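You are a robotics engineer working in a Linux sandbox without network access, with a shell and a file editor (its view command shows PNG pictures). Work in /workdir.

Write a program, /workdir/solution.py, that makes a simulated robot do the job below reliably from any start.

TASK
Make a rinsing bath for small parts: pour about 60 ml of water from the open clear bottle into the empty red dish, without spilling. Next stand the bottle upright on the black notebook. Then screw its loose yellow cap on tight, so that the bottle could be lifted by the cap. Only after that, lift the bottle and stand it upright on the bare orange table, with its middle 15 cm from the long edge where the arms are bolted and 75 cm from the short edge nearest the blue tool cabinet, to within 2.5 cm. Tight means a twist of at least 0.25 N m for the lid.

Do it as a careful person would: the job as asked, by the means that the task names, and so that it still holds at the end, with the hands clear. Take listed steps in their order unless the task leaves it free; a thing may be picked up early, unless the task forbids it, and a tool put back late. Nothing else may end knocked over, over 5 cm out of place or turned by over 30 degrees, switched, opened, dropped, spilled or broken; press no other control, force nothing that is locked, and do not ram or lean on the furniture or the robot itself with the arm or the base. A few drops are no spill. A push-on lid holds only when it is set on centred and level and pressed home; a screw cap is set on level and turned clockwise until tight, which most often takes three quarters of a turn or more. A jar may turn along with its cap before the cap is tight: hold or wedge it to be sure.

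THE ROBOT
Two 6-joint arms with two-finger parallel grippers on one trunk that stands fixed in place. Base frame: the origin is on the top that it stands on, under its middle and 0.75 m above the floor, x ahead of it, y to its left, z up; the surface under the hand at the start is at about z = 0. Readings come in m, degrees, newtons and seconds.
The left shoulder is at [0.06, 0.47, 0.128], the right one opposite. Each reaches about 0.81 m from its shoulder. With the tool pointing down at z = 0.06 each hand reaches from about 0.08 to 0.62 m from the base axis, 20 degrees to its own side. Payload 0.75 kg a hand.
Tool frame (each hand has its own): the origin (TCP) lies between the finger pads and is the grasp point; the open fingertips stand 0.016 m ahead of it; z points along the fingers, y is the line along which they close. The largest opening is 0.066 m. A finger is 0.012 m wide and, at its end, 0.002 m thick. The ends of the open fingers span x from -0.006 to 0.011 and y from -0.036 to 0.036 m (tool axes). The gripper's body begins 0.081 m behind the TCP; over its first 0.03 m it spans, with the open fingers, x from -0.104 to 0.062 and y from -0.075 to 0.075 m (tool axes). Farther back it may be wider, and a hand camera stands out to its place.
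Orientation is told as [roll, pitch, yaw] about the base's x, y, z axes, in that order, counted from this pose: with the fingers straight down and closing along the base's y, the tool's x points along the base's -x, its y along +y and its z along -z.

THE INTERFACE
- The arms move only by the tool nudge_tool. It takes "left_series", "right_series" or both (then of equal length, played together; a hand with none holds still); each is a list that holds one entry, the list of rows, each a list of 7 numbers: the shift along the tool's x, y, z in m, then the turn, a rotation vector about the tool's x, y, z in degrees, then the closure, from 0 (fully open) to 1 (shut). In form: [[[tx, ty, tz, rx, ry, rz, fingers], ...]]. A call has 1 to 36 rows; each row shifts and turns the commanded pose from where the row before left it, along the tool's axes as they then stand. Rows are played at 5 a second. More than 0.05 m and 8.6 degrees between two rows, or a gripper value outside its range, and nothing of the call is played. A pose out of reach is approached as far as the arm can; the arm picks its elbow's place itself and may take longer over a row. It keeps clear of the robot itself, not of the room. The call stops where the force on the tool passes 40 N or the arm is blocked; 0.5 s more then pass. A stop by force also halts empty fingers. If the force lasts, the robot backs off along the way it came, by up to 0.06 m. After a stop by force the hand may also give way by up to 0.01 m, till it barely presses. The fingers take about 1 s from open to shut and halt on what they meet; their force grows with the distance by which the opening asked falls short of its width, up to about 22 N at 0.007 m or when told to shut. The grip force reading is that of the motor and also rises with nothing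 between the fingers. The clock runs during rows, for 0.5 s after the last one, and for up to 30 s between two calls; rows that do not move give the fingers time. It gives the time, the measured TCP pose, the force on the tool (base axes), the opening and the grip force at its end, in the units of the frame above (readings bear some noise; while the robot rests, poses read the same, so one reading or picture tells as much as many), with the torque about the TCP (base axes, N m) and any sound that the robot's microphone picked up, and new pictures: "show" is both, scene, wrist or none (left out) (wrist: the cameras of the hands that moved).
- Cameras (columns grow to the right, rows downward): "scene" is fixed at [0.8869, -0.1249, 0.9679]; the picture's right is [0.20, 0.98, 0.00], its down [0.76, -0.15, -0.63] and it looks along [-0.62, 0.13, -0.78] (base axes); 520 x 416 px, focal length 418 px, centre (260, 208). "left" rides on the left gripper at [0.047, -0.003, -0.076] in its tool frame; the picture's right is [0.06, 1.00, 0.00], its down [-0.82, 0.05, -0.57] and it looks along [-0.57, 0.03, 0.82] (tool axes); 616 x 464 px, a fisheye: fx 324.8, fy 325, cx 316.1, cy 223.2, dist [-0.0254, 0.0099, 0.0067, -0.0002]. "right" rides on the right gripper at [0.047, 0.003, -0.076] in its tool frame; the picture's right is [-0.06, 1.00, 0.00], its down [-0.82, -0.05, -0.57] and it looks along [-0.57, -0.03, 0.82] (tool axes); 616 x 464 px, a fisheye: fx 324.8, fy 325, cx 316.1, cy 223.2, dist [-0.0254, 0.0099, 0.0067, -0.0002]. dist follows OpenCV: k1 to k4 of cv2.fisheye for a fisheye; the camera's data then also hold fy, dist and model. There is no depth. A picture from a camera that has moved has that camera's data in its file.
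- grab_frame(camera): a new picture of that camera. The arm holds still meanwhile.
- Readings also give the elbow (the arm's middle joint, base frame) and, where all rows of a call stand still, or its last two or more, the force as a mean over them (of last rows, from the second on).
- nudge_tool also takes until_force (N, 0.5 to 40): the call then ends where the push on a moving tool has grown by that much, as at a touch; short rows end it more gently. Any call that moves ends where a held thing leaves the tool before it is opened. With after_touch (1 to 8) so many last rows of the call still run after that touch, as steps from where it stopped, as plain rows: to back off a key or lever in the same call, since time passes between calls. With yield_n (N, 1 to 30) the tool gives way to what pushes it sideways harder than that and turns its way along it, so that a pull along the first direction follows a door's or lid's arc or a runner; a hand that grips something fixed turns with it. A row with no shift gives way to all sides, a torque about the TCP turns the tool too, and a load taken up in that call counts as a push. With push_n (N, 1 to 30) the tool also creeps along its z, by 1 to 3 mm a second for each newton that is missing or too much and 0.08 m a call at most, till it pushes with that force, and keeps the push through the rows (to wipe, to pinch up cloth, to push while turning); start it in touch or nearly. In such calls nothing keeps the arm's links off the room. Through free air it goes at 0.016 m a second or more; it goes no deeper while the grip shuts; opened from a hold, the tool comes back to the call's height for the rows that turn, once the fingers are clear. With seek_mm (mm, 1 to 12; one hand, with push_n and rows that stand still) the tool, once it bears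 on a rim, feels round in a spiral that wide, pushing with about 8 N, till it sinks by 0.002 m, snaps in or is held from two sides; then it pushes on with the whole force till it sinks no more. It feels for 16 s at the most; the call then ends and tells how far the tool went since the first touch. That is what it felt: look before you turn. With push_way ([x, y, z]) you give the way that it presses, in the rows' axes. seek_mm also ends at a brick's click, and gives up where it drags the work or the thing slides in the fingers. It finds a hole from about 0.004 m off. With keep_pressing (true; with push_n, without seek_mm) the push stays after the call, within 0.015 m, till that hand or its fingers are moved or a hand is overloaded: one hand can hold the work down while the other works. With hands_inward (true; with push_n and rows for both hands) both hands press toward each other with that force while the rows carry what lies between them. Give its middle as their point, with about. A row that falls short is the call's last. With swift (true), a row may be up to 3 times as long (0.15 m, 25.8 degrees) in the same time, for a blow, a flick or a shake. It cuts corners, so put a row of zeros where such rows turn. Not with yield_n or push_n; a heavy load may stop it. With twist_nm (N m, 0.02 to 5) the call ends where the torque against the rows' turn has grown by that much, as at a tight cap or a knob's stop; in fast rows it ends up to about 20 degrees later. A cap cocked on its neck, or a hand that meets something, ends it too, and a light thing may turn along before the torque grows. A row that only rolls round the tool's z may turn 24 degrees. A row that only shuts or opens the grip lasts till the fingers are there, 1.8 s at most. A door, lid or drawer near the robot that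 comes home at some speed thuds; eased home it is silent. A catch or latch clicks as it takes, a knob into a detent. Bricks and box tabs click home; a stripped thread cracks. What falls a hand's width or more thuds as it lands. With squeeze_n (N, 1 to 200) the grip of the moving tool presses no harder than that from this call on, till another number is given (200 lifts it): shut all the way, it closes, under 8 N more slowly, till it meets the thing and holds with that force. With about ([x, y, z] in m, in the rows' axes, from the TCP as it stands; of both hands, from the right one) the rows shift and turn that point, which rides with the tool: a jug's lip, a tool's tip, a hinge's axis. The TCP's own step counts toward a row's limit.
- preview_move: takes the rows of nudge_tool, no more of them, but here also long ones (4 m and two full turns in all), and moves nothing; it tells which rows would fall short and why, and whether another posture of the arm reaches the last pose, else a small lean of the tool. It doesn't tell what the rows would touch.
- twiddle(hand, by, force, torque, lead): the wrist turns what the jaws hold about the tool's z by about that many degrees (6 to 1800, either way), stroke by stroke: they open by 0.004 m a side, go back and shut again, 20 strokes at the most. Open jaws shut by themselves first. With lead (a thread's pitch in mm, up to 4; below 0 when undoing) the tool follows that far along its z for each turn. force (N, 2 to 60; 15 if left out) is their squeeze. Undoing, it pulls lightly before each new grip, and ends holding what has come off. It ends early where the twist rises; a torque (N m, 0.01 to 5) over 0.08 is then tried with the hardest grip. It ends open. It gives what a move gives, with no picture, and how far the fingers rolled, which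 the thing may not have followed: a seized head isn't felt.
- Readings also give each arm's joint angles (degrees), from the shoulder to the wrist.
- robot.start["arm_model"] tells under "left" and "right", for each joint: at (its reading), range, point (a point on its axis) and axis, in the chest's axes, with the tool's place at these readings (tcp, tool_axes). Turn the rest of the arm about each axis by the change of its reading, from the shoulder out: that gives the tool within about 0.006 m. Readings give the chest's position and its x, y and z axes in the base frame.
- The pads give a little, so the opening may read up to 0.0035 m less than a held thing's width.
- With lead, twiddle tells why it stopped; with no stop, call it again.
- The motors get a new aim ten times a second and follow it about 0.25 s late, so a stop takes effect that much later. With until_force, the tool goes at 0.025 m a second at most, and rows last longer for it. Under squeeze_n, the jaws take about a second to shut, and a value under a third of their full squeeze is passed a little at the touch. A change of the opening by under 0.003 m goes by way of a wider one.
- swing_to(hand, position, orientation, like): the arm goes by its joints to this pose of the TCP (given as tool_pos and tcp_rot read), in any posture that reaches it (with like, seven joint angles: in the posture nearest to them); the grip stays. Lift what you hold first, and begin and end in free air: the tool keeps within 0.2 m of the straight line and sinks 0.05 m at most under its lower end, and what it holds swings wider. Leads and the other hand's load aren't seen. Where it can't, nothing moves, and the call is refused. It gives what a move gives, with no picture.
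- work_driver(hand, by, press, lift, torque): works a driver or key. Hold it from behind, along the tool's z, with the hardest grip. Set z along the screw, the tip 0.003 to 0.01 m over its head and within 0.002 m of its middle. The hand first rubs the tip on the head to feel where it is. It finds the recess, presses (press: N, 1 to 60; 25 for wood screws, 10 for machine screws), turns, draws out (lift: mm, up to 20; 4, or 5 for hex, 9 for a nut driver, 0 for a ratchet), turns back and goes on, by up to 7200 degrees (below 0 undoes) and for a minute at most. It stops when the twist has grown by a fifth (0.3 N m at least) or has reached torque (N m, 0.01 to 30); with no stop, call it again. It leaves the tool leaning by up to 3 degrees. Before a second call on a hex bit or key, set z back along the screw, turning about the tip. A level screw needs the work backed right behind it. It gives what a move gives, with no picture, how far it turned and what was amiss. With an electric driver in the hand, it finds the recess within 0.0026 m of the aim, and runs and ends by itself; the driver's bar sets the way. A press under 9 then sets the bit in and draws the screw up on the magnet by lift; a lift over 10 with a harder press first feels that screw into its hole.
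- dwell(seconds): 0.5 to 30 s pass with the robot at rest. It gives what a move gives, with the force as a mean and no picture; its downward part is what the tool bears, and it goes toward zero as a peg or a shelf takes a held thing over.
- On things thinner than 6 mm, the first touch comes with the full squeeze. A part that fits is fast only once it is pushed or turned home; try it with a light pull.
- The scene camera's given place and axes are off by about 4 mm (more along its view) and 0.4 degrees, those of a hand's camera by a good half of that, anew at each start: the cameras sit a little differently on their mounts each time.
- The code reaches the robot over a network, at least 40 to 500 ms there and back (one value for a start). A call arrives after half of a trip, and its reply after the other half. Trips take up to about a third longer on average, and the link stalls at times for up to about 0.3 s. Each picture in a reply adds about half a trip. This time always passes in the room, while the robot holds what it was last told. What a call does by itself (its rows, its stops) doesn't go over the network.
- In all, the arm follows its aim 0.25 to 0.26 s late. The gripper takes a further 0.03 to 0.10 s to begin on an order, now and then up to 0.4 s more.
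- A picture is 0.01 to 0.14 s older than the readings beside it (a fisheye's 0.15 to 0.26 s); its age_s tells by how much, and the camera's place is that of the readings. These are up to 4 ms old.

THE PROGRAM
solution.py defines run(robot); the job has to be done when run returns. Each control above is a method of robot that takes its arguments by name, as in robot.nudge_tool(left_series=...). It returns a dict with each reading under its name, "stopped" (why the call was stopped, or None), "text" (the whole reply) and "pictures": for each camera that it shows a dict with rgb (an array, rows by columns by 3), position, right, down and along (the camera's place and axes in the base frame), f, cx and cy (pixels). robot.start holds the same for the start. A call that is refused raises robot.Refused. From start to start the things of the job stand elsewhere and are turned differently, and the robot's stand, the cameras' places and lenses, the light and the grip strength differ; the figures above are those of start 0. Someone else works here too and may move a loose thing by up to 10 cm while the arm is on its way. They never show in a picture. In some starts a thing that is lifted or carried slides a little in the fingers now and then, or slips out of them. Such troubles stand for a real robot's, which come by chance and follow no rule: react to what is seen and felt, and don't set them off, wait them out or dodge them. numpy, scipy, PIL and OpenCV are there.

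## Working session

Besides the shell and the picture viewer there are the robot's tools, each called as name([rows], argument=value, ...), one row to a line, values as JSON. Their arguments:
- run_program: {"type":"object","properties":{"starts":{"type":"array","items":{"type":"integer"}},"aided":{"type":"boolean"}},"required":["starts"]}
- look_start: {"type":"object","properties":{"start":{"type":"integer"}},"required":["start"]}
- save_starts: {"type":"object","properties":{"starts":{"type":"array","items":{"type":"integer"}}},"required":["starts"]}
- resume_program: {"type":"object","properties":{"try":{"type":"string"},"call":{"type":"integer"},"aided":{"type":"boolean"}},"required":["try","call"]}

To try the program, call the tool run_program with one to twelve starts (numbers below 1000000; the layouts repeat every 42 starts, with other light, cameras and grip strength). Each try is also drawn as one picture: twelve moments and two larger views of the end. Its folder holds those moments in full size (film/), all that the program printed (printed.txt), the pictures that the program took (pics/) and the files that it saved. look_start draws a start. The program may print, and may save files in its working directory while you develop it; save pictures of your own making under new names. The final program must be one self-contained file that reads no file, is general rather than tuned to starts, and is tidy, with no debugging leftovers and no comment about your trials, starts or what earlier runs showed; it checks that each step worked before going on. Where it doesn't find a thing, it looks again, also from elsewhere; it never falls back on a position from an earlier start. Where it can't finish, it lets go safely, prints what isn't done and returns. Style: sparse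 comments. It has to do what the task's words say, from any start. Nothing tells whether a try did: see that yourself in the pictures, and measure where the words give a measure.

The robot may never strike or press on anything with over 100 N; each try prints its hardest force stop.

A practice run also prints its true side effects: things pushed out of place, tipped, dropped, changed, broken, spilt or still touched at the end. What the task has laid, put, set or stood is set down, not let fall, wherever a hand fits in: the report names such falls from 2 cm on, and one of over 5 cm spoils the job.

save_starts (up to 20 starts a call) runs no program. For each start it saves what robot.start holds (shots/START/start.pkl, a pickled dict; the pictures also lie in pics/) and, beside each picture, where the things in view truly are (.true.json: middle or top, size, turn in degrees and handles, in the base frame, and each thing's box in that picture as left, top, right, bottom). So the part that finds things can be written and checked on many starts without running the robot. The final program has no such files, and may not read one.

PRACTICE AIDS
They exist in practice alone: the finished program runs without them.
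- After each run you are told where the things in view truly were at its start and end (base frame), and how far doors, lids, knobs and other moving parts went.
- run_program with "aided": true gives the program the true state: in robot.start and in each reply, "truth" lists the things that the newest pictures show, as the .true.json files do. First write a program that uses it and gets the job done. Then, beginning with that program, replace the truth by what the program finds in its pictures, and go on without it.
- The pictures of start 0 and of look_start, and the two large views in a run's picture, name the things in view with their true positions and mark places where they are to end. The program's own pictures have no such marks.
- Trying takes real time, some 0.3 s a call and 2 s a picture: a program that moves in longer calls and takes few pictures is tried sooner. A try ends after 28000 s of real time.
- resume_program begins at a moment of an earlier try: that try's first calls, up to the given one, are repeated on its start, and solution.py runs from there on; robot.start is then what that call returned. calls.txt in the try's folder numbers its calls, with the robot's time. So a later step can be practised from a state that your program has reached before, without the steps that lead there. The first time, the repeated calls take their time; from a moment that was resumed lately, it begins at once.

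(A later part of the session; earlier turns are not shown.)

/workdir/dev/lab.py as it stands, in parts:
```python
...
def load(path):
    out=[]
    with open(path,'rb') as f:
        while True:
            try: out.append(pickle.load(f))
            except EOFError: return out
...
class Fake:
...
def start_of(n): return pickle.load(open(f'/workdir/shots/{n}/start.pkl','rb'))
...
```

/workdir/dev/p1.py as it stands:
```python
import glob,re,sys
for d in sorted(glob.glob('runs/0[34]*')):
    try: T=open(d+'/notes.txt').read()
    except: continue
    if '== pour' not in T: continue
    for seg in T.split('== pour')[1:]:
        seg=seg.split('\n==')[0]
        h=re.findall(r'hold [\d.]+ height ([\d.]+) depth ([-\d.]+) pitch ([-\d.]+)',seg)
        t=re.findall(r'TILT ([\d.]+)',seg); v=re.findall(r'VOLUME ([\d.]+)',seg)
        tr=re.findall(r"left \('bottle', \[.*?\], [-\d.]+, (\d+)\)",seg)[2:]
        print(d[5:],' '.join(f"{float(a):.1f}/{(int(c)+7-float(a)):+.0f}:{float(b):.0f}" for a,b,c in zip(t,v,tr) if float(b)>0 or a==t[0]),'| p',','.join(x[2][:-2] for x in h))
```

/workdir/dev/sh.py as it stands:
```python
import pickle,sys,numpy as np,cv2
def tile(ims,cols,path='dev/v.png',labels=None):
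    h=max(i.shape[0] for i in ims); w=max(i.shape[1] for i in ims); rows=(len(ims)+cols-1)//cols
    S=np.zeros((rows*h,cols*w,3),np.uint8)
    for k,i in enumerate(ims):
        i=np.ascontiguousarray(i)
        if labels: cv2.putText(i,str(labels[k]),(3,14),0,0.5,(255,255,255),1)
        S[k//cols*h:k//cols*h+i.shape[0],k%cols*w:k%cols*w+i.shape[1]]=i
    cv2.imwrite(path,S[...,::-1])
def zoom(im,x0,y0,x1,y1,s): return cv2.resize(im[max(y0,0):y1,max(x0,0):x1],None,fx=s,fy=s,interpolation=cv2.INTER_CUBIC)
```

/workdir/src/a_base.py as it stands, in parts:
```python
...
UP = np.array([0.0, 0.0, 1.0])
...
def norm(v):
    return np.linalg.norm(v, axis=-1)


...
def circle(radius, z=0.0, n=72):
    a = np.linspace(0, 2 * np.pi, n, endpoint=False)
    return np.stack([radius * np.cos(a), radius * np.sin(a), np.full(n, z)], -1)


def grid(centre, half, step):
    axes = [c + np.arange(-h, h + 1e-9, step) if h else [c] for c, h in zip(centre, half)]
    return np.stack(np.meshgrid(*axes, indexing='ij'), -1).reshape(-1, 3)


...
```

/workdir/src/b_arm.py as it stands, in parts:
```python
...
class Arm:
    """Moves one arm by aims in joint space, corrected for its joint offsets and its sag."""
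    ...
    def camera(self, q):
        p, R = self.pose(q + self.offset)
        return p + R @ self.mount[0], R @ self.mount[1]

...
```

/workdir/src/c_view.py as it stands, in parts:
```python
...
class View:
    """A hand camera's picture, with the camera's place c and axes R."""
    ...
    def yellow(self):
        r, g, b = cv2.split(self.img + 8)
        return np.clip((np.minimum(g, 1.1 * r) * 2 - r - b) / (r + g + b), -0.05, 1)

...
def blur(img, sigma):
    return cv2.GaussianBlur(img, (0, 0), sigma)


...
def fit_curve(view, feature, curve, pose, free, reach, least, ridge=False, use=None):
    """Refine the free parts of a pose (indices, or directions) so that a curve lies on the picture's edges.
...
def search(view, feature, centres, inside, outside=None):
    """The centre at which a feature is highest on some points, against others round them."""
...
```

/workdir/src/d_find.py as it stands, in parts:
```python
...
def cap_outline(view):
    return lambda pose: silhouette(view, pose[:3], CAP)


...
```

run_program(starts=[39,40,41,23,24,10], aided=true)

```text
start 39: the program ran to its end; ended at 557 s after 369 calls; force stops 0; side effects: none; picture: runs/041_start39/film.png
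truly, at the start (base frame, m): water bottle middle [0.067, -0.1, 0.107], turned -131.0 degrees; red parts dish middle [0.23, -0.358, 0.023], turned -90.0 degrees; notebook middle [0.471, -0.398, 0.013], turned -27.0 degrees; table front strip top [0.04, 0.15, 0.0], turned -90.0 degrees; front port wheel middle [0.455, 0.376, 0.144], turned to -0.0 degrees (shut 0.0, open 360.0); rear port wheel middle [0.404, -0.09, 0.178], turned to -0.0 degrees (shut 0.0, open 360.0); mouse cord middle [0.387, 0.45, 0.006]; mouse scroll wheel middle [0.365, 0.244, 0.025], turned to 0.0 degrees (shut 0.0, open 360.0); lid middle [0.08, -0.3, 0.007], turned -90.0 degrees; small cutting mat middle [0.49, -0.276, 0.005], turned -89.0 degrees; pendant reverse key middle [0.306, 0.741, 0.033], slid to -0.0 (shut 0.0, open 0.002); computer mouse middle [0.357, 0.213, 0.019], turned -106.0 degrees; pendant power knob middle [0.259, 0.764, 0.037], turned to 0.0 degrees (shut 0.0, open 90.0); pendant spin key middle [0.302, 0.77, 0.033], slid to -0.0 (shut 0.0, open 0.002); radio pendant middle [0.327, 0.774, 0.015], turned -82.0 degrees; pendant forward key middle [0.298, 0.8, 0.033], slid to -0.0 (shut 0.0, open 0.002)
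truly, at the end (base frame, m): water bottle middle [0.049, -0.254, 0.107], turned -169.0 degrees; red parts dish middle [0.23, -0.357, 0.023], turned -90.0 degrees; notebook middle [0.472, -0.398, 0.013], turned -27.0 degrees; table front strip top [0.04, 0.15, 0.0], turned -90.0 degrees; front port wheel middle [0.455, 0.376, 0.144], turned to -0.0 degrees (shut 0.0, open 360.0); lid middle [0.049, -0.254, 0.21], turned 127.0 degrees; rear port wheel middle [0.404, -0.09, 0.178], turned to -0.0 degrees (shut 0.0, open 360.0); mouse cord middle [0.387, 0.45, 0.006]; small cutting mat middle [0.49, -0.276, 0.005], turned -89.0 degrees; pendant reverse key middle [0.306, 0.741, 0.033], slid to -0.0 (shut 0.0, open 0.002); computer mouse middle [0.357, 0.213, 0.019], turned -106.0 degrees; pendant spin key middle [0.302, 0.77, 0.033], slid to -0.0 (shut 0.0, open 0.002); radio pendant middle [0.327, 0.774, 0.015], turned -82.0 degrees
truly, parts that move: front port wheel turns from 0 (shut) to 360 (open) degrees: -0 at the start, -0 to -0 on the way, -0 at the end; rear port wheel turns from 0 (shut) to 360 (open) degrees: -0 at the start, -0 to -0 on the way, -0 at the end; mouse scroll wheel turns from 0 (shut) to 360 (open) degrees: 0 at the start, 0 to 0 on the way, 0 at the end; pendant reverse key slides from 0 (shut) to 2 (open) mm: -0 at the start, -0 to -0 on the way, -0 at the end; pendant power knob turns from 0 (shut) to 90 (open) degrees: 0 at the start, 0 to 0 on the way, 0 at the end; pendant spin key slides from 0 (shut) to 2 (open) mm: -0 at the start, -0 to -0 on the way, -0 at the end; pendant forward key slides from 0 (shut) to 2 (open) mm: -0 at the start, -0 to -0 on the way, -0 at the end; drill chuck turns from 0 (shut) to 360 (open) degrees: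 -0 at the start, -0 to -0 on the way, -0 at the end
* take bottle the bottle has slid in the fingers
ok 62 -18 0.385

start 40: the program ran to its end; ended at 462 s after 311 calls; force stops 0; side effects: none; picture: runs/041_start40/film.png
truly, at the start (base frame, m): water bottle middle [0.023, -0.128, 0.107], turned -93.0 degrees; red parts dish middle [0.18, -0.307, 0.023], turned -90.0 degrees; notebook middle [0.345, -0.232, 0.013], turned -26.0 degrees; table front strip top [-0.01, 0.2, 0.0], turned -90.0 degrees; front port wheel middle [0.405, 0.426, 0.144], turned to -0.0 degrees (shut 0.0, open 360.0); mouse cord middle [0.337, 0.5, 0.006]; mouse scroll wheel middle [0.315, 0.294, 0.025], turned to 0.0 degrees (shut 0.0, open 360.0); pliers middle [0.24, -0.628, 0.008], turned -10.0 degrees; computer mouse middle [0.307, 0.263, 0.019], turned -106.0 degrees; marker pen middle [0.22, -0.705, 0.009], turned -6.0 degrees; battery pack middle [0.42, -0.72, 0.024], turned -80.0 degrees
truly, at the end (base frame, m): water bottle middle [0.001, -0.195, 0.107], turned -169.0 degrees; red parts dish middle [0.18, -0.307, 0.023], turned -90.0 degrees; notebook middle [0.345, -0.232, 0.013], turned -26.0 degrees; table front strip top [-0.01, 0.2, 0.0], turned -90.0 degrees; front port wheel middle [0.405, 0.426, 0.144], turned to -0.0 degrees (shut 0.0, open 360.0); mouse cord middle [0.337, 0.5, 0.006]; mouse scroll wheel middle [0.315, 0.294, 0.025], turned to 0.0 degrees (shut 0.0, open 360.0); pliers middle [0.24, -0.628, 0.008], turned -10.0 degrees; computer mouse middle [0.307, 0.263, 0.019], turned -106.0 degrees; marker pen middle [0.22, -0.705, 0.009], turned -6.0 degrees; lid middle [0.001, -0.195, 0.21], turned 92.0 degrees; battery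 pack middle [0.42, -0.72, 0.024], turned -80.0 degrees; small cutting mat middle [0.44, -0.226, 0.005], turned -89.0 degrees
truly, parts that move: front port wheel turns from 0 (shut) to 360 (open) degrees: -0 at the start, -0 to -0 on the way, -0 at the end; mouse scroll wheel turns from 0 (shut) to 360 (open) degrees: 0 at the start, 0 to 0 on the way, 0 at the end; rear port wheel turns from 0 (shut) to 360 (open) degrees: -0 at the start, -0 to -0 on the way, -0 at the end; red stop button slides from 0 (shut) to 6 (open) mm: 0 at the start, 0 to 0 on the way, 0 at the end; battery isolator knob turns from 0 (shut) to 90 (open) degrees: 90 at the start, 90 to 90 on the way, 90 at the end
ok 62 -18 0.4

start 41: the program ran to its end; ended at 516 s after 364 calls; force stops 0; side effects: none; picture: runs/041_start41/film.png
truly, at the start (base frame, m): water bottle middle [0.027, -0.15, 0.107], turned 122.0 degrees; red parts dish middle [0.199, -0.325, 0.023], turned 126.0 degrees; notebook middle [0.416, -0.258, 0.013], turned -42.0 degrees; table front strip top [-0.01, 0.2, 0.0], turned -90.0 degrees; front port wheel middle [0.405, 0.426, 0.144], turned to -0.0 degrees (shut 0.0, open 360.0); mouse cord middle [0.337, 0.5, 0.006]; mouse scroll wheel middle [0.316, 0.294, 0.025], turned to 0.0 degrees (shut 0.0, open 360.0); green wire spool middle [0.522, 0.425, 0.056], turned -90.0 degrees; rear port wheel middle [0.354, -0.04, 0.178], turned to -0.0 degrees (shut 0.0, open 360.0); computer mouse middle [0.307, 0.263, 0.019], turned -106.0 degrees; small cutting mat middle [0.44, -0.226, 0.005], turned -89.0 degrees; pliers middle [0.239, -0.628, 0.008], turned -10.0 degrees; lid middle [0.03, -0.25, 0.007], turned -90.0 degrees; spool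 half middle [0.481, 0.235, 0.015], turned -90.0 degrees; pendant reverse key middle [0.256, 0.791, 0.033], slid to -0.0 (shut 0.0, open 0.002)
truly, at the end (base frame, m): water bottle middle [0.01, -0.211, 0.107], turned 28.0 degrees; red parts dish middle [0.199, -0.325, 0.023], turned 126.0 degrees; notebook middle [0.416, -0.258, 0.013], turned -43.0 degrees; table front strip top [-0.01, 0.2, 0.0], turned -90.0 degrees; front port wheel middle [0.405, 0.426, 0.144], turned to -0.0 degrees (shut 0.0, open 360.0); mouse cord middle [0.337, 0.5, 0.006]; lid middle [0.01, -0.211, 0.21], turned 76.0 degrees; mouse scroll wheel middle [0.316, 0.294, 0.025], turned to 0.0 degrees (shut 0.0, open 360.0); green wire spool middle [0.522, 0.425, 0.056], turned -90.0 degrees; rear port wheel middle [0.354, -0.04, 0.178], turned to -0.0 degrees (shut 0.0, open 360.0); small cutting mat middle [0.44, -0.226, 0.005], turned -89.0 degrees; computer mouse middle [0.307, 0.263, 0.019], turned -106.0 degrees; pliers middle [0.239, -0.628, 0.008], turned -10.0 degrees; spool half middle [0.481, 0.235, 0.015], turned -90.0 degrees; short cross screwdriver middle [0.646, -0.477, 0.017], turned -3.0 degrees; large cutting mat middle [0.575, -0.209, 0.002], turned -89.0 degrees
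truly, parts that move: front port wheel turns from 0 (shut) to 360 (open) degrees: -0 at the start, -0 to -0 on the way, -0 at the end; mouse scroll wheel turns from 0 (shut) to 360 (open) degrees: 0 at the start, 0 to 0 on the way, 0 at the end; rear port wheel turns from 0 (shut) to 360 (open) degrees: -0 at the start, -0 to -0 on the way, -0 at the end; pendant reverse key slides from 0 (shut) to 2 (open) mm: -0 at the start, -0 to -0 on the way, -0 at the end; drill chuck turns from 0 (shut) to 360 (open) degrees: -0 at the start, -0 to -0 on the way, -0 at the end; red stop button slides from 0 (shut) to 6 (open) mm: 0 at the start, 0 to 0 on the way, 0 at the end; battery isolator knob turns from 0 (shut) to 90 (open) degrees: 90 at the start, 90 to 90 on the way, 90 at the end
ok 56 -18 0.37

start 23: the program ran to its end; ended at 543 s after 407 calls; force stops 0; side effects: none; picture: runs/041_start23/film.png
truly, at the start (base frame, m): water bottle middle [0.079, -0.112, 0.107], turned -24.0 degrees; red parts dish middle [0.209, -0.242, 0.023], turned -99.0 degrees; notebook middle [0.38, -0.31, 0.013], turned -143.0 degrees; table front strip top [-0.01, 0.2, 0.0], turned -90.0 degrees; front port wheel middle [0.405, 0.426, 0.144], turned to -0.0 degrees (shut 0.0, open 360.0); mouse cord middle [0.337, 0.5, 0.006]; mouse scroll wheel middle [0.316, 0.294, 0.025], turned to 0.0 degrees (shut 0.0, open 360.0); computer mouse middle [0.307, 0.263, 0.019], turned -106.0 degrees; pliers middle [0.239, -0.628, 0.008], turned -10.0 degrees; small cutting mat middle [0.44, -0.226, 0.005], turned -89.0 degrees; marker pen middle [0.22, -0.705, 0.009], turned -6.0 degrees; battery pack middle [0.42, -0.72, 0.024], turned -80.0 degrees; short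 cross screwdriver middle [0.646, -0.477, 0.017], turned -3.0 degrees; medium flat screwdriver middle [0.659, -0.507, 0.017], turned -3.0 degrees; rear port wheel middle [0.354, -0.04, 0.178], turned to -0.0 degrees (shut 0.0, open 360.0); pendant reverse key middle [0.256, 0.791, 0.033], slid to -0.0 (shut 0.0, open 0.002)
truly, at the end (base frame, m): water bottle middle [0.378, -0.321, 0.125], turned -153.0 degrees; red parts dish middle [0.209, -0.242, 0.023], turned -99.0 degrees; notebook middle [0.38, -0.31, 0.013], turned -143.0 degrees; table front strip top [-0.01, 0.2, 0.0], turned -90.0 degrees; lid middle [0.378, -0.321, 0.229], turned 41.0 degrees; battery pack middle [0.42, -0.72, 0.024], turned -80.0 degrees; mouse cord middle [0.337, 0.5, 0.006]; pliers middle [0.239, -0.628, 0.008], turned -10.0 degrees; medium flat screwdriver middle [0.659, -0.507, 0.017], turned -3.0 degrees; short cross screwdriver middle [0.646, -0.477, 0.017], turned -3.0 degrees; green wire spool middle [0.522, 0.425, 0.056], turned -90.0 degrees; marker pen middle [0.22, -0.705, 0.009], turned -6.0 degrees; computer mouse middle [0.307, 0.263, 0.019], turned -106.0 degrees; small cutting mat middle [0.44, -0.226, 0.005], turned -89.0 degrees; insulating tape middle [0.2, -0.78, 0.01], turned -90.0 degrees; battery charger cord middle [0.587, -0.788, 0.008]
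truly, parts that move: front port wheel turns from 0 (shut) to 360 (open) degrees: -0 at the start, -0 to -0 on the way, -0 at the end; mouse scroll wheel turns from 0 (shut) to 360 (open) degrees: 0 at the start, 0 to 0 on the way, 0 at the end; rear port wheel turns from 0 (shut) to 360 (open) degrees: -0 at the start, -0 to -0 on the way, -0 at the end; pendant reverse key slides from 0 (shut) to 2 (open) mm: -0 at the start, -0 to -0 on the way, -0 at the end; red stop button slides from 0 (shut) to 6 (open) mm: 0 at the start, 0 to 0 on the way, 0 at the end; charger power knob turns from 0 (shut) to 90 (open) degrees: 0 at the start, 0 to 0 on the way, 0 at the end
* take bottle the bottle is not where it was seen
* take bottle the bottle has slid in the fingers
* take bottle the bottle is not where it was seen
* take bottle the bottle is not where it was seen
* take bottle the bottle is not where it was seen
* take bottle the bottle is not where it was seen
Not done: stand the bottle at its place on the table (the bottle is not where it was seen).

start 24: the program ran to its end; ended at 645 s after 350 calls; force stops 0; side effects: none; picture: runs/041_start24/film.png
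truly, at the start (base frame, m): water bottle middle [0.045, -0.136, 0.107], turned 118.0 degrees; red parts dish middle [0.23, -0.358, 0.023], turned -90.0 degrees; notebook middle [0.415, -0.378, 0.013], turned -48.0 degrees; table front strip top [0.04, 0.15, 0.0], turned -90.0 degrees; front port wheel middle [0.455, 0.376, 0.144], turned to -0.0 degrees (shut 0.0, open 360.0); mouse cord middle [0.387, 0.45, 0.006]; rear port wheel middle [0.404, -0.09, 0.178], turned to -0.0 degrees (shut 0.0, open 360.0); small cutting mat middle [0.49, -0.276, 0.005], turned -89.0 degrees; mouse scroll wheel middle [0.365, 0.244, 0.025], turned to 0.0 degrees (shut 0.0, open 360.0); green wire spool middle [0.572, 0.375, 0.056], turned -90.0 degrees; pendant reverse key middle [0.306, 0.741, 0.033], slid to -0.0 (shut 0.0, open 0.002); computer mouse middle [0.357, 0.213, 0.019], turned -106.0 degrees; pliers middle [0.289, -0.678, 0.008], turned -10.0 degrees; pendant power knob middle [0.259, 0.764, 0.037], turned to 0.0 degrees (shut 0.0, open 90.0); pendant spin key middle [0.302, 0.77, 0.033], slid to -0.0 (shut 0.0, open 0.002); lid middle [0.08, -0.3, 0.007], turned -90.0 degrees
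truly, at the end (base frame, m): water bottle middle [0.049, -0.254, 0.107], turned 41.0 degrees; red parts dish middle [0.23, -0.357, 0.023], turned -90.0 degrees; notebook middle [0.415, -0.377, 0.013], turned -48.0 degrees; table front strip top [0.04, 0.15, 0.0], turned -90.0 degrees; front port wheel middle [0.455, 0.376, 0.144], turned to -0.0 degrees (shut 0.0, open 360.0); mouse cord middle [0.387, 0.45, 0.006]; lid middle [0.049, -0.254, 0.21], turned 101.0 degrees; rear port wheel middle [0.404, -0.09, 0.178], turned to -0.0 degrees (shut 0.0, open 360.0); small cutting mat middle [0.49, -0.276, 0.005], turned -89.0 degrees; mouse scroll wheel middle [0.365, 0.244, 0.025], turned to 0.0 degrees (shut 0.0, open 360.0); green wire spool middle [0.572, 0.375, 0.056], turned -90.0 degrees; computer mouse middle [0.357, 0.213, 0.019], turned -106.0 degrees; pliers middle [0.289, -0.678, 0.008], turned -10.0 degrees; short cross screwdriver middle [0.696, -0.527, 0.017], turned -3.0 degrees
truly, parts that move: front port wheel turns from 0 (shut) to 360 (open) degrees: -0 at the start, -0 to -0 on the way, -0 at the end; rear port wheel turns from 0 (shut) to 360 (open) degrees: -0 at the start, -0 to -0 on the way, -0 at the end; mouse scroll wheel turns from 0 (shut) to 360 (open) degrees: 0 at the start, 0 to 0 on the way, 0 at the end; pendant reverse key slides from 0 (shut) to 2 (open) mm: -0 at the start, -0 to -0 on the way, -0 at the end; pendant power knob turns from 0 (shut) to 90 (open) degrees: 0 at the start, 0 to 0 on the way, 0 at the end; pendant spin key slides from 0 (shut) to 2 (open) mm: -0 at the start, -0 to -0 on the way, -0 at the end; pendant forward key slides from 0 (shut) to 2 (open) mm: -0 at the start, -0 to -0 on the way, -0 at the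 end
ok 63 -18 0.325

start 10: the program ran to its end; ended at 493 s after 357 calls; force stops 0; side effects: none; picture: runs/041_start10/film.png
truly, at the start (base frame, m): water bottle middle [0.138, -0.098, 0.107], turned 14.0 degrees; red parts dish middle [0.23, -0.357, 0.023], turned -90.0 degrees; notebook middle [0.407, -0.276, 0.013], turned 133.0 degrees; table front strip top [0.04, 0.15, 0.0], turned -90.0 degrees; front port wheel middle [0.455, 0.376, 0.144], turned to -0.0 degrees (shut 0.0, open 360.0); mouse cord middle [0.387, 0.45, 0.006]; mouse scroll wheel middle [0.365, 0.244, 0.025], turned to 0.0 degrees (shut 0.0, open 360.0); pliers middle [0.29, -0.678, 0.008], turned -10.0 degrees; green wire spool middle [0.572, 0.375, 0.056], turned -90.0 degrees; pendant reverse key middle [0.306, 0.741, 0.033], slid to -0.0 (shut 0.0, open 0.002); computer mouse middle [0.357, 0.213, 0.019], turned -106.0 degrees; rear port wheel middle [0.404, -0.09, 0.178], turned to -0.0 degrees (shut 0.0, open 360.0); pendant power knob middle [0.258, 0.764, 0.037], turned to 0.0 degrees (shut 0.0, open 90.0); small cutting mat middle [0.49, -0.276, 0.005], turned -89.0 degrees; pendant spin key middle [0.302, 0.77, 0.033], slid to -0.0 (shut 0.0, open 0.002); radio pendant middle [0.327, 0.774, 0.015], turned -82.0 degrees
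truly, at the end (base frame, m): water bottle middle [0.049, -0.253, 0.107], turned -56.0 degrees; red parts dish middle [0.23, -0.357, 0.023], turned -90.0 degrees; notebook middle [0.407, -0.276, 0.013], turned 132.0 degrees; table front strip top [0.04, 0.15, 0.0], turned -90.0 degrees; front port wheel middle [0.455, 0.376, 0.144], turned to -0.0 degrees (shut 0.0, open 360.0); mouse cord middle [0.387, 0.45, 0.006]; lid middle [0.049, -0.253, 0.21], turned 93.0 degrees; green wire spool middle [0.572, 0.375, 0.056], turned -90.0 degrees; pliers middle [0.29, -0.678, 0.008], turned -10.0 degrees; rear port wheel middle [0.404, -0.09, 0.178], turned to -0.0 degrees (shut 0.0, open 360.0); computer mouse middle [0.357, 0.213, 0.019], turned -106.0 degrees; small cutting mat middle [0.49, -0.276, 0.005], turned -89.0 degrees; marker pen middle [0.27, -0.755, 0.009], turned -6.0 degrees
truly, parts that move: front port wheel turns from 0 (shut) to 360 (open) degrees: -0 at the start, -0 to -0 on the way, -0 at the end; mouse scroll wheel turns from 0 (shut) to 360 (open) degrees: 0 at the start, 0 to 0 on the way, 0 at the end; pendant reverse key slides from 0 (shut) to 2 (open) mm: -0 at the start, -0 to -0 on the way, -0 at the end; rear port wheel turns from 0 (shut) to 360 (open) degrees: -0 at the start, -0 to -0 on the way, -0 at the end; pendant power knob turns from 0 (shut) to 90 (open) degrees: 0 at the start, 0 to 0 on the way, 0 at the end; pendant spin key slides from 0 (shut) to 2 (open) mm: -0 at the start, -0 to -0 on the way, -0 at the end; pendant forward key slides from 0 (shut) to 2 (open) mm: -0 at the start, -0 to -0 on the way, -0 at the end; red stop button slides from 0 (shut) to 6 (open) mm: 0 at the start, 0 to 0 on the way, 0 at the end
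ok 58 -18 0.345
```

```bash
cd /workdir && python dev/p1.py | tail -6; awk '/== tighten/{p=1} p' runs/041_start23/notes.txt | grep -E "^==|  pic|FAILED|cap side|cap top|hold" | cut -c1-150
```

```text
041_start10 78.0/-1:0 85.5/-2:26 86.6/-2:50 86.7/-2:54 87.0/-2:58 | p 20,20,20,20,19,21,19,21,21,21
041_start23 78.0/+1:0 78.0/-1:0 84.0/+0:28 85.0/+0:50 85.1/-0:59 | p 20,20,20,18,20,20,20,18,18,18,19
041_start24 78.0/+0:0 82.5/-0:18 84.0/+0:43 84.1/-0:44 85.0/-0:63 | p 25,25,25,24,25,25,25,25
041_start39 78.0/-1:0 84.0/-1:19 85.5/-0:53 85.6/-1:54 85.9/-1:62 | p 20,20,20,20,20,20,20,20,24
041_start40 78.0/+1:0 82.5/+0:22 84.0/+1:54 84.1/+1:62 | p 20,20,20,20,20,20,20
041_start41 78.0/-3:0 78.0/-1:0 84.0/-1:15 85.5/-0:37 86.1/-1:56 | p 23,23,23,23,22,23,21,21,22,22,22,23
== tighten
  pic 66 right ('bottle', [0.388, -0.316, 0.125], -149.0, 0) ('lid', [0.388, -0.316, 0.229], 53.0, 0)
    cap top [ 0.378  -0.3199  0.2235] 0.6 1.0
  pic 67 right ('bottle', [0.388, -0.316, 0.125], -149.0, 0) ('lid', [0.388, -0.316, 0.229], 53.0, 0)
    cap top [ 0.3784 -0.3195  0.2235] 0.6 1.0
  pic 68 right ('bottle', [0.388, -0.316, 0.125], -149.0, 0) ('lid', [0.388, -0.316, 0.229], 54.0, 0)
  pic 69 right ('bottle', [0.388, -0.316, 0.125], -172.0, 0) ('lid', [0.388, -0.316, 0.229], 22.0, 0)
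== locate cap
  pic 70 right ('bottle', [0.388, -0.316, 0.125], -172.0, 0) ('lid', [0.388, -0.316, 0.229], 22.0, 0)
    cap top [ 0.4144 -0.4198  0.2225] 0.26 0.63
  pic 71 right ('bottle', [0.388, -0.316, 0.125], -172.0, 0) ('lid', [0.388, -0.316, 0.229], 22.0, 0)
  pic 72 right ('bottle', [0.388, -0.316, 0.125], -172.0, 0) ('lid', [0.388, -0.316, 0.229], 22.0, 0)
    cap top [ 0.574  -0.3618  0.2225] 0.51 0.51
  pic 73 right ('bottle', [0.388, -0.316, 0.125], -172.0, 0) ('lid', [0.388, -0.316, 0.229], 22.0, 0)
    cap top [ 0.5481 -0.3723  0.2225] 0.5 0.61
== locate cap
  pic 74 right ('bottle', [0.388, -0.316, 0.125], -172.0, 0) ('lid', [0.388, -0.316, 0.229], 22.0, 0)
    cap top [ 0.4033 -0.2944  0.2075] 0.5 0.64
  pic 75 right ('bottle', [0.388, -0.316, 0.125], -172.0, 0) ('lid', [0.388, -0.316, 0.229], 22.0, 0)
    cap top [ 0.3913 -0.3075  0.2075] 0.51 0.7
== take bottle
  pic 76 right ('bottle', [0.388, -0.316, 0.125], -172.0, 0) ('lid', [0.388, -0.316, 0.229], 22.0, 0)
    cap side [-0.012  0.008  0.014] 65.46
    cap side fit [-0.0108  0.008   0.0187] 0.93
  pic 77 right ('bottle', [0.388, -0.316, 0.125], -172.0, 0) ('lid', [0.388, -0.316, 0.229], 22.0, 0)
    cap side [-0.012  0.     0.014] 41.03
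    cap side fit [ 0.0097 -0.0016  0.0254] 0.52
FAILED the bottle is not where it was seen
  pic 78 right ('bottle', [0.388, -0.316, 0.125], -172.0, 0) ('lid', [0.388, -0.316, 0.229], 22.0, 0)
== recover
== locate cap
  pic 79 right ('bottle', [0.388, -0.316, 0.125], -172.0, 0) ('lid', [0.388, -0.316, 0.229], 22.0, 0)
    cap top [ 0.4003 -0.3147  0.2075] 0.53 0.61
== take bottle
  pic 80 right ('bottle', [0.388, -0.316, 0.125], -172.0, 0) ('lid', [0.388, -0.316, 0.229], 22.0, 0)
    cap side [0.    0.02  0.006] 45.26
    cap side fit [0.0009 0.0208 0.0065] 0.84
  pic 81 right ('bottle', [0.388, -0.316, 0.125], -172.0, 0) ('lid', [0.388, -0.316, 0.229], 22.0, 0)
    cap side [ 0.    -0.002  0.008] 44.9
    cap side fit [-0.0106 -0.0019  0.0069] 0.74
  pic 82 right ('bottle', [0.384, -0.314, 0.125], -172.0, 0) ('lid', [0.384, -0.314, 0.229], 22.0, 0)
  pic 83 right ('bottle', [0.381, -0.313, 0.141], -171.0, 3) ('lid', [0.386, -0.313, 0.244], 23.0, 3)
    hold 0.92 height 86.0 depth 0.0 pitch 20.0
  pic 84 right ('bottle', [0.378, -0.319, 0.143], -168.0, 2) ('lid', [0.382, -0.322, 0.247], 26.0, 2)
    hold 0.26 height 78.0 depth -4.0 pitch 23.0
FAILED the bottle has slid in the fingers
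  pic 85 right ('bottle', [0.378, -0.319, 0.144], -168.0, 2) ('lid', [0.382, -0.322, 0.247], 26.0, 2)
== recover
  pic 86 right ('bottle', [0.378, -0.319, 0.144], -168.0, 2) ('lid', [0.382, -0.322, 0.247], 26.0, 2)
    hold 0.27 height 78.0 depth -4.0 pitch 23.0
== locate cap
  pic 87 right ('bottle', [0.378, -0.321, 0.125], -153.0, 0) ('lid', [0.378, -0.321, 0.229], 41.0, 0)
    cap top [ 0.4253 -0.4305  0.2075] 0.25 0.67
  pic 88 right ('bottle', [0.378, -0.321, 0.125], -153.0, 0) ('lid', [0.378, -0.321, 0.229], 41.0, 0)
    cap top [ 0.3811 -0.3189  0.2075] 0.39 0.96
== take bottle
  pic 89 right ('bottle', [0.378, -0.321, 0.125], -153.0, 0) ('lid', [0.378, -0.321, 0.229], 41.0, 0)
    cap side [-0.012  0.008  0.014] 63.65
    cap side fit [-0.0063  0.0092  0.0189] 0.81
  pic 90 right ('bottle', [0.378, -0.321, 0.125], -153.0, 0) ('lid', [0.378, -0.321, 0.229], 41.0, 0)
    cap side [-0.01   0.     0.004] 43.97
    cap side fit [-0.0167  0.0001  0.0039] 0.53
FAILED the bottle is not where it was seen
  pic 91 right ('bottle', [0.378, -0.321, 0.125], -153.0, 0) ('lid', [0.378, -0.321, 0.229], 41.0, 0)
== recover
== locate cap
  pic 92 right ('bottle', [0.378, -0.321, 0.125], -153.0, 0) ('lid', [0.378, -0.321, 0.229], 41.0, 0)
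    cap top [ 0.4266 -0.4329  0.2075] 0.47 0.59
  pic 93 right ('bottle', [0.378, -0.321, 0.125], -153.0, 0) ('lid', [0.378, -0.321, 0.229], 41.0, 0)
  pic 94 right ('bottle', [0.378, -0.321, 0.125], -153.0, 0) ('lid', [0.378, -0.321, 0.229], 41.0, 0)
    cap top [ 0.4126 -0.4635  0.2075] 0.39 0.64
  pic 95 right ('bottle', [0.378, -0.321, 0.125], -153.0, 0) ('lid', [0.378, -0.321, 0.229], 41.0, 0)
    cap top [ 0.4491 -0.48    0.2075] 0.53 0.55
== take bottle
  pic 96 right ('bottle', [0.378, -0.321, 0.125], -153.0, 0) ('lid', [0.378, -0.321, 0.229], 41.0, 0)
    cap side [-0.004  0.016 -0.014] 21.52
    cap side fit [-0.0648  0.0028 -0.0122] 0.0
FAILED the bottle is not where it was seen
  pic 97 right ('bottle', [0.378, -0.321, 0.125], -153.0, 0) ('lid', [0.378, -0.321, 0.229], 41.0, 0)
== recover
== locate cap
  pic 98 right ('bottle', [0.378, -0.321, 0.125], -153.0, 0) ('lid', [0.378, -0.321, 0.229], 41.0, 0)
    cap top [ 0.3906 -0.2942  0.2075] 0.5 0.67
  pic 99 right ('bottle', [0.378, -0.321, 0.125], -153.0, 0) ('lid', [0.378, -0.321, 0.229], 41.0, 0)
    cap top [ 0.3805 -0.3142  0.2075] 0.53 0.66
== take bottle
  pic 100 right ('bottle', [0.378, -0.321, 0.125], -153.0, 0) ('lid', [0.378, -0.321, 0.229], 41.0, 0)
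    cap side [-0.012  0.008  0.014] 65.92
    cap side fit [-0.0078  0.008   0.0178] 0.81
  pic 101 right ('bottle', [0.378, -0.321, 0.125], -153.0, 0) ('lid', [0.378, -0.321, 0.229], 41.0, 0)
    cap side [ 0.006 -0.004  0.008] 42.82
    cap side fit [-0.004  -0.0032  0.0064] 0.4
FAILED the bottle is not where it was seen
  pic 102 right ('bottle', [0.378, -0.321, 0.125], -153.0, 0) ('lid', [0.378, -0.321, 0.229], 41.0, 0)
== recover
== locate cap
  pic 103 right ('bottle', [0.378, -0.321, 0.125], -153.0, 0) ('lid', [0.378, -0.321, 0.229], 41.0, 0)
    cap top [ 0.4261 -0.4305  0.2075] 0.51 0.57
  pic 104 right ('bottle', [0.378, -0.321, 0.125], -153.0, 0) ('lid', [0.378, -0.321, 0.229], 41.0, 0)
    cap top [ 0.4353 -0.4629  0.2075] 0.51 0.54
== take bottle
  pic 105 right ('bottle', [0.378, -0.321, 0.125], -153.0, 0) ('lid', [0.378, -0.321, 0.229], 41.0, 0)
    cap side [-0.012  0.014 -0.014] 23.3
    cap side fit [-0.0205  0.0128 -0.0141] 0.36
FAILED the bottle is not where it was seen
  pic 106 right ('bottle', [0.378, -0.321, 0.125], -153.0, 0) ('lid', [0.378, -0.321, 0.229], 41.0, 0)
== recover
```

```bash
cd /workdir && cat > dev/a20.py <<'E'
from lab import *
L=load('runs/041_start23/log.pkl'); I=(70,73,74,77,84,92)
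ims=[cv2.resize(L[i]['pic']['rgb'],None,fx=0.85,fy=0.85) for i in I]
tile(ims,3,labels=[str(i)+L[i]['tag'] for i in I])
E
python dev/a20.py; awk '/== tighten/{p=1} p' runs/041_start23/notes.txt | grep -E "cap search" | head -12
```

```text
    cap search [ 0.3785 -0.3179  0.2235] 0.09
    cap search [ 0.378  -0.3229  0.2235] 0.1
    cap search [ 0.4154 -0.4205  0.2225] 0.08
    cap search [ 0.4144 -0.4498  0.2225] 0.02
    cap search [ 0.5774 -0.3575  0.2225] 0.08
    cap search [ 0.544  -0.3708  0.2225] 0.06
    cap search [ 0.4051 -0.2933  0.2075] 0.08
    cap search [ 0.3883 -0.3124  0.2075] 0.1
    cap search [ 0.3953 -0.3185  0.2075] 0.09
    cap search [ 0.425  -0.4313  0.2075] 0.08
    cap search [ 0.377  -0.3233  0.2075] 0.09
    cap search [ 0.4241 -0.4379  0.2075] 0.08
```

View /workdir/dev/v.png

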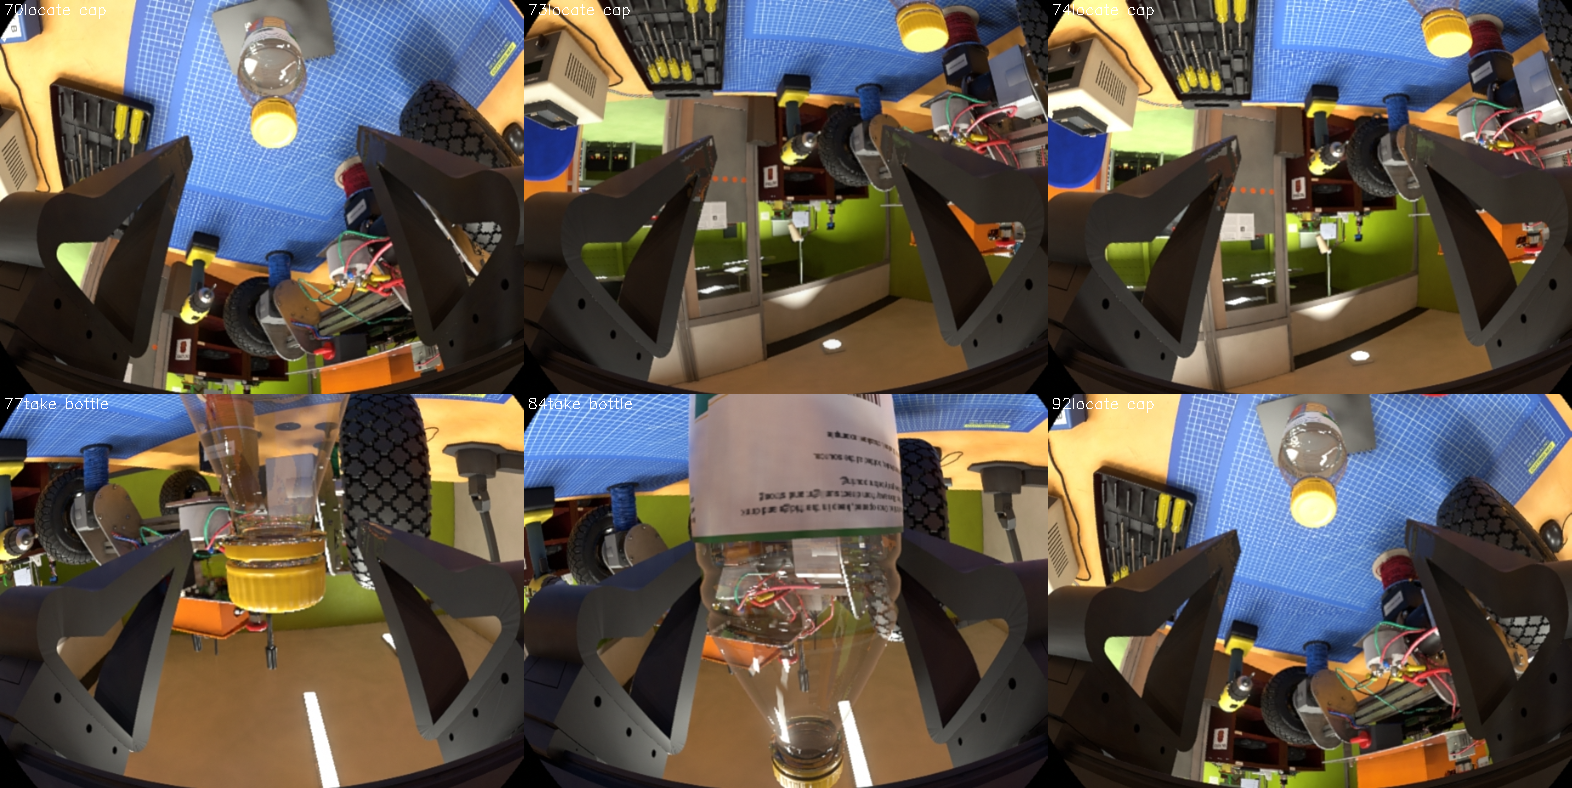

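```bash
cd /workdir && cat > dev/mk.py <<'E'
from lab import *
import os
# all open-hand right pictures of aided runs, with the last known true places
out=[]
for d in sorted(glob.glob('runs/03[0389]*')+glob.glob('runs/04*')):
    try: L=load(d+'/log.pkl')
    except Exception: continue
    cal=[e for e in L if e['tag']!='survey' and e['side']=='right']
    if not cal or not L[0].get('truth'): continue
    arm=Arm(Fake(start_of(0)),'right'); arm.offset,arm.lift,arm.mount=cal[0]['offset'],cal[0]['lift'],cal[0]['mount']
    T={}
    for e in L[::-1]: T.update({t['name']:t for t in e['truth'] or []})
    for i,e in enumerate(L):
        T.update({t['name']:t for t in e['truth'] or []})
        if e['side']!='right' or e['closure'] or i==0: continue
        if not (e['tag'].startswith(('survey','locate','take bottle','tighten'))): continue
        cam=arm.camera(e['q']) if e['tag']=='survey' else e['cam']
        out.append(dict(d=d[5:],i=i,tag=e['tag'],pic=e['pic'],cam=cam,p=e['p'],T={n:T[k] for n,k in (('bottle','water bottle'),('cap','lid'),('dish','red parts dish'),('notebook','notebook'))}))
pickle.dump(out,open('dev/open.pkl','wb')); print(len(out))
E
python dev/mk.py; cat > dev/a23.py <<'E'
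from lab import *
from multiprocessing import Pool
D=[e for e in pickle.load(open('dev/open.pkl','rb')) if e['tag'].startswith(('survey','locate')) and e['p'][2]>0.28]
def cands(view,near,half):
    inside = np.vstack([circle(0.012, 0.011, 10), circle(0.005, 0.011, 3)])
    yellow, (r, g, b) = view.yellow(), cv2.split(view.img)
    table = np.median(np.r_[0.04, yellow[(r > 1.15 * g) & (g > 1.3 * b) & (r < 1.6 * g) & (view.clear > 0)]])
    F=blur(np.clip(yellow - table, 0, 0.1), 1); C=grid(near, [half, half, 0], 0.003); out=[]
    for k in range(3):
        centre, score = search(view, F, C, inside, circle(0.026, 0.011, 12))
        if score<0.04: break
        C=C[norm(C-centre)>0.025]
        pose, seen, fits = fit_curve(view, yellow, cap_outline(view), np.r_[centre, 0, 0, 0], range(3), 10, 0.006, use=lambda points: points[:, 2] > points[:,2].min() + 0.006)
        out.append((k,score,seen,fits,pose[2]-near[2],pose[:3]))
    return out
def job(k):
    e=D[k]; v=View(e['pic'],*e['cam']); cap=np.array(e['T']['cap']['centre'])-UP*0.0065
    near=cap+[0.01,0.01,0] if cap[2]>0.19 else np.array([[0.42,-0.32,0.2225],[0.05,-0.25,0.2075]][k%2])
    near[2]=[0.2225,0.2075][k%2]
    return [(k,cap[2]>0.19 and norm((c[5]-cap)[:2])<0.025,*c[:5],c[5][2]-cap[2]) for c in cands(v,near,0.2)]
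with Pool(2) as P: O=np.array([r for o in P.map(job,range(len(D))) for r in o],float)
T=O[:,1]>0; print(len(D),T.sum(),(~T).sum(), sum(e['T']['cap']['centre'][2]>0.19 for e in D))
print('rank score seen fits dz dztrue'); print(np.percentile(O[T,2:],[0,2,10,50,90,100],axis=0).round(3))
F=O[~T&(np.abs(O[:,6])<0.035)&(O[:,4]>0.3)]; print(F[np.argsort(-F[:,5])[:12]].round(3)); print(O[T][np.argsort(O[T,5])[:6]].round(3))
E
time python dev/a23.py
```

```text
1204
812 117 455 115
rank score seen fits dz dztrue
[[ 0.     0.042  0.264  0.324 -0.02  -0.02 ]
 [ 0.     0.064  0.5    0.432 -0.018 -0.016]
 [ 0.     0.073  0.5    1.    -0.016 -0.003]
 [ 0.     0.091  0.528  1.    -0.001  0.002]
 [ 1.     0.097  0.681  1.     0.018  0.005]
 [ 2.     0.1    0.722  1.     0.023  0.008]]
[[174.      0.      1.      0.045   0.5     1.      0.023   0.245]
 [678.      0.      1.      0.072   0.319   1.     -0.03    0.192]
 [786.      0.      1.      0.054   0.5     0.972   0.015   0.237]
 [ 48.      0.      2.      0.046   0.5     0.972  -0.002   0.22 ]
 [424.      0.      1.      0.054   0.5     0.944   0.015   0.237]
 [614.      0.      1.      0.056   0.5     0.944   0.017   0.239]
 [534.      0.      0.      0.091   0.389   0.893  -0.025   0.197]
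 [ 10.      0.      1.      0.044   0.5     0.889   0.013   0.235]
 [278.      0.      1.      0.056   0.5     0.889   0.017   0.239]
 [466.      0.      2.      0.05    0.5     0.889   0.027   0.249]
 [598.      0.      2.      0.041   0.5     0.889   0.018   0.24 ]
 [256.      0.      1.      0.056   0.5     0.833   0.015   0.237]]
[[669.      1.      2.      0.069   0.514   0.324   0.008  -0.007]
 [571.      1.      2.      0.074   0.5     0.361   0.009  -0.006]
 [737.      1.      2.      0.072   0.514   0.432  -0.002  -0.017]
 [311.      1.      2.      0.07    0.514   0.432  -0.005  -0.02 ]
 [747.      1.      2.      0.062   0.514   0.432  -0.     -0.015]
 [108.      1.      2.      0.042   0.514   0.486  -0.016  -0.016]]
real	0m33.660s
user	0m48.720s
sys	0m14.539s
```

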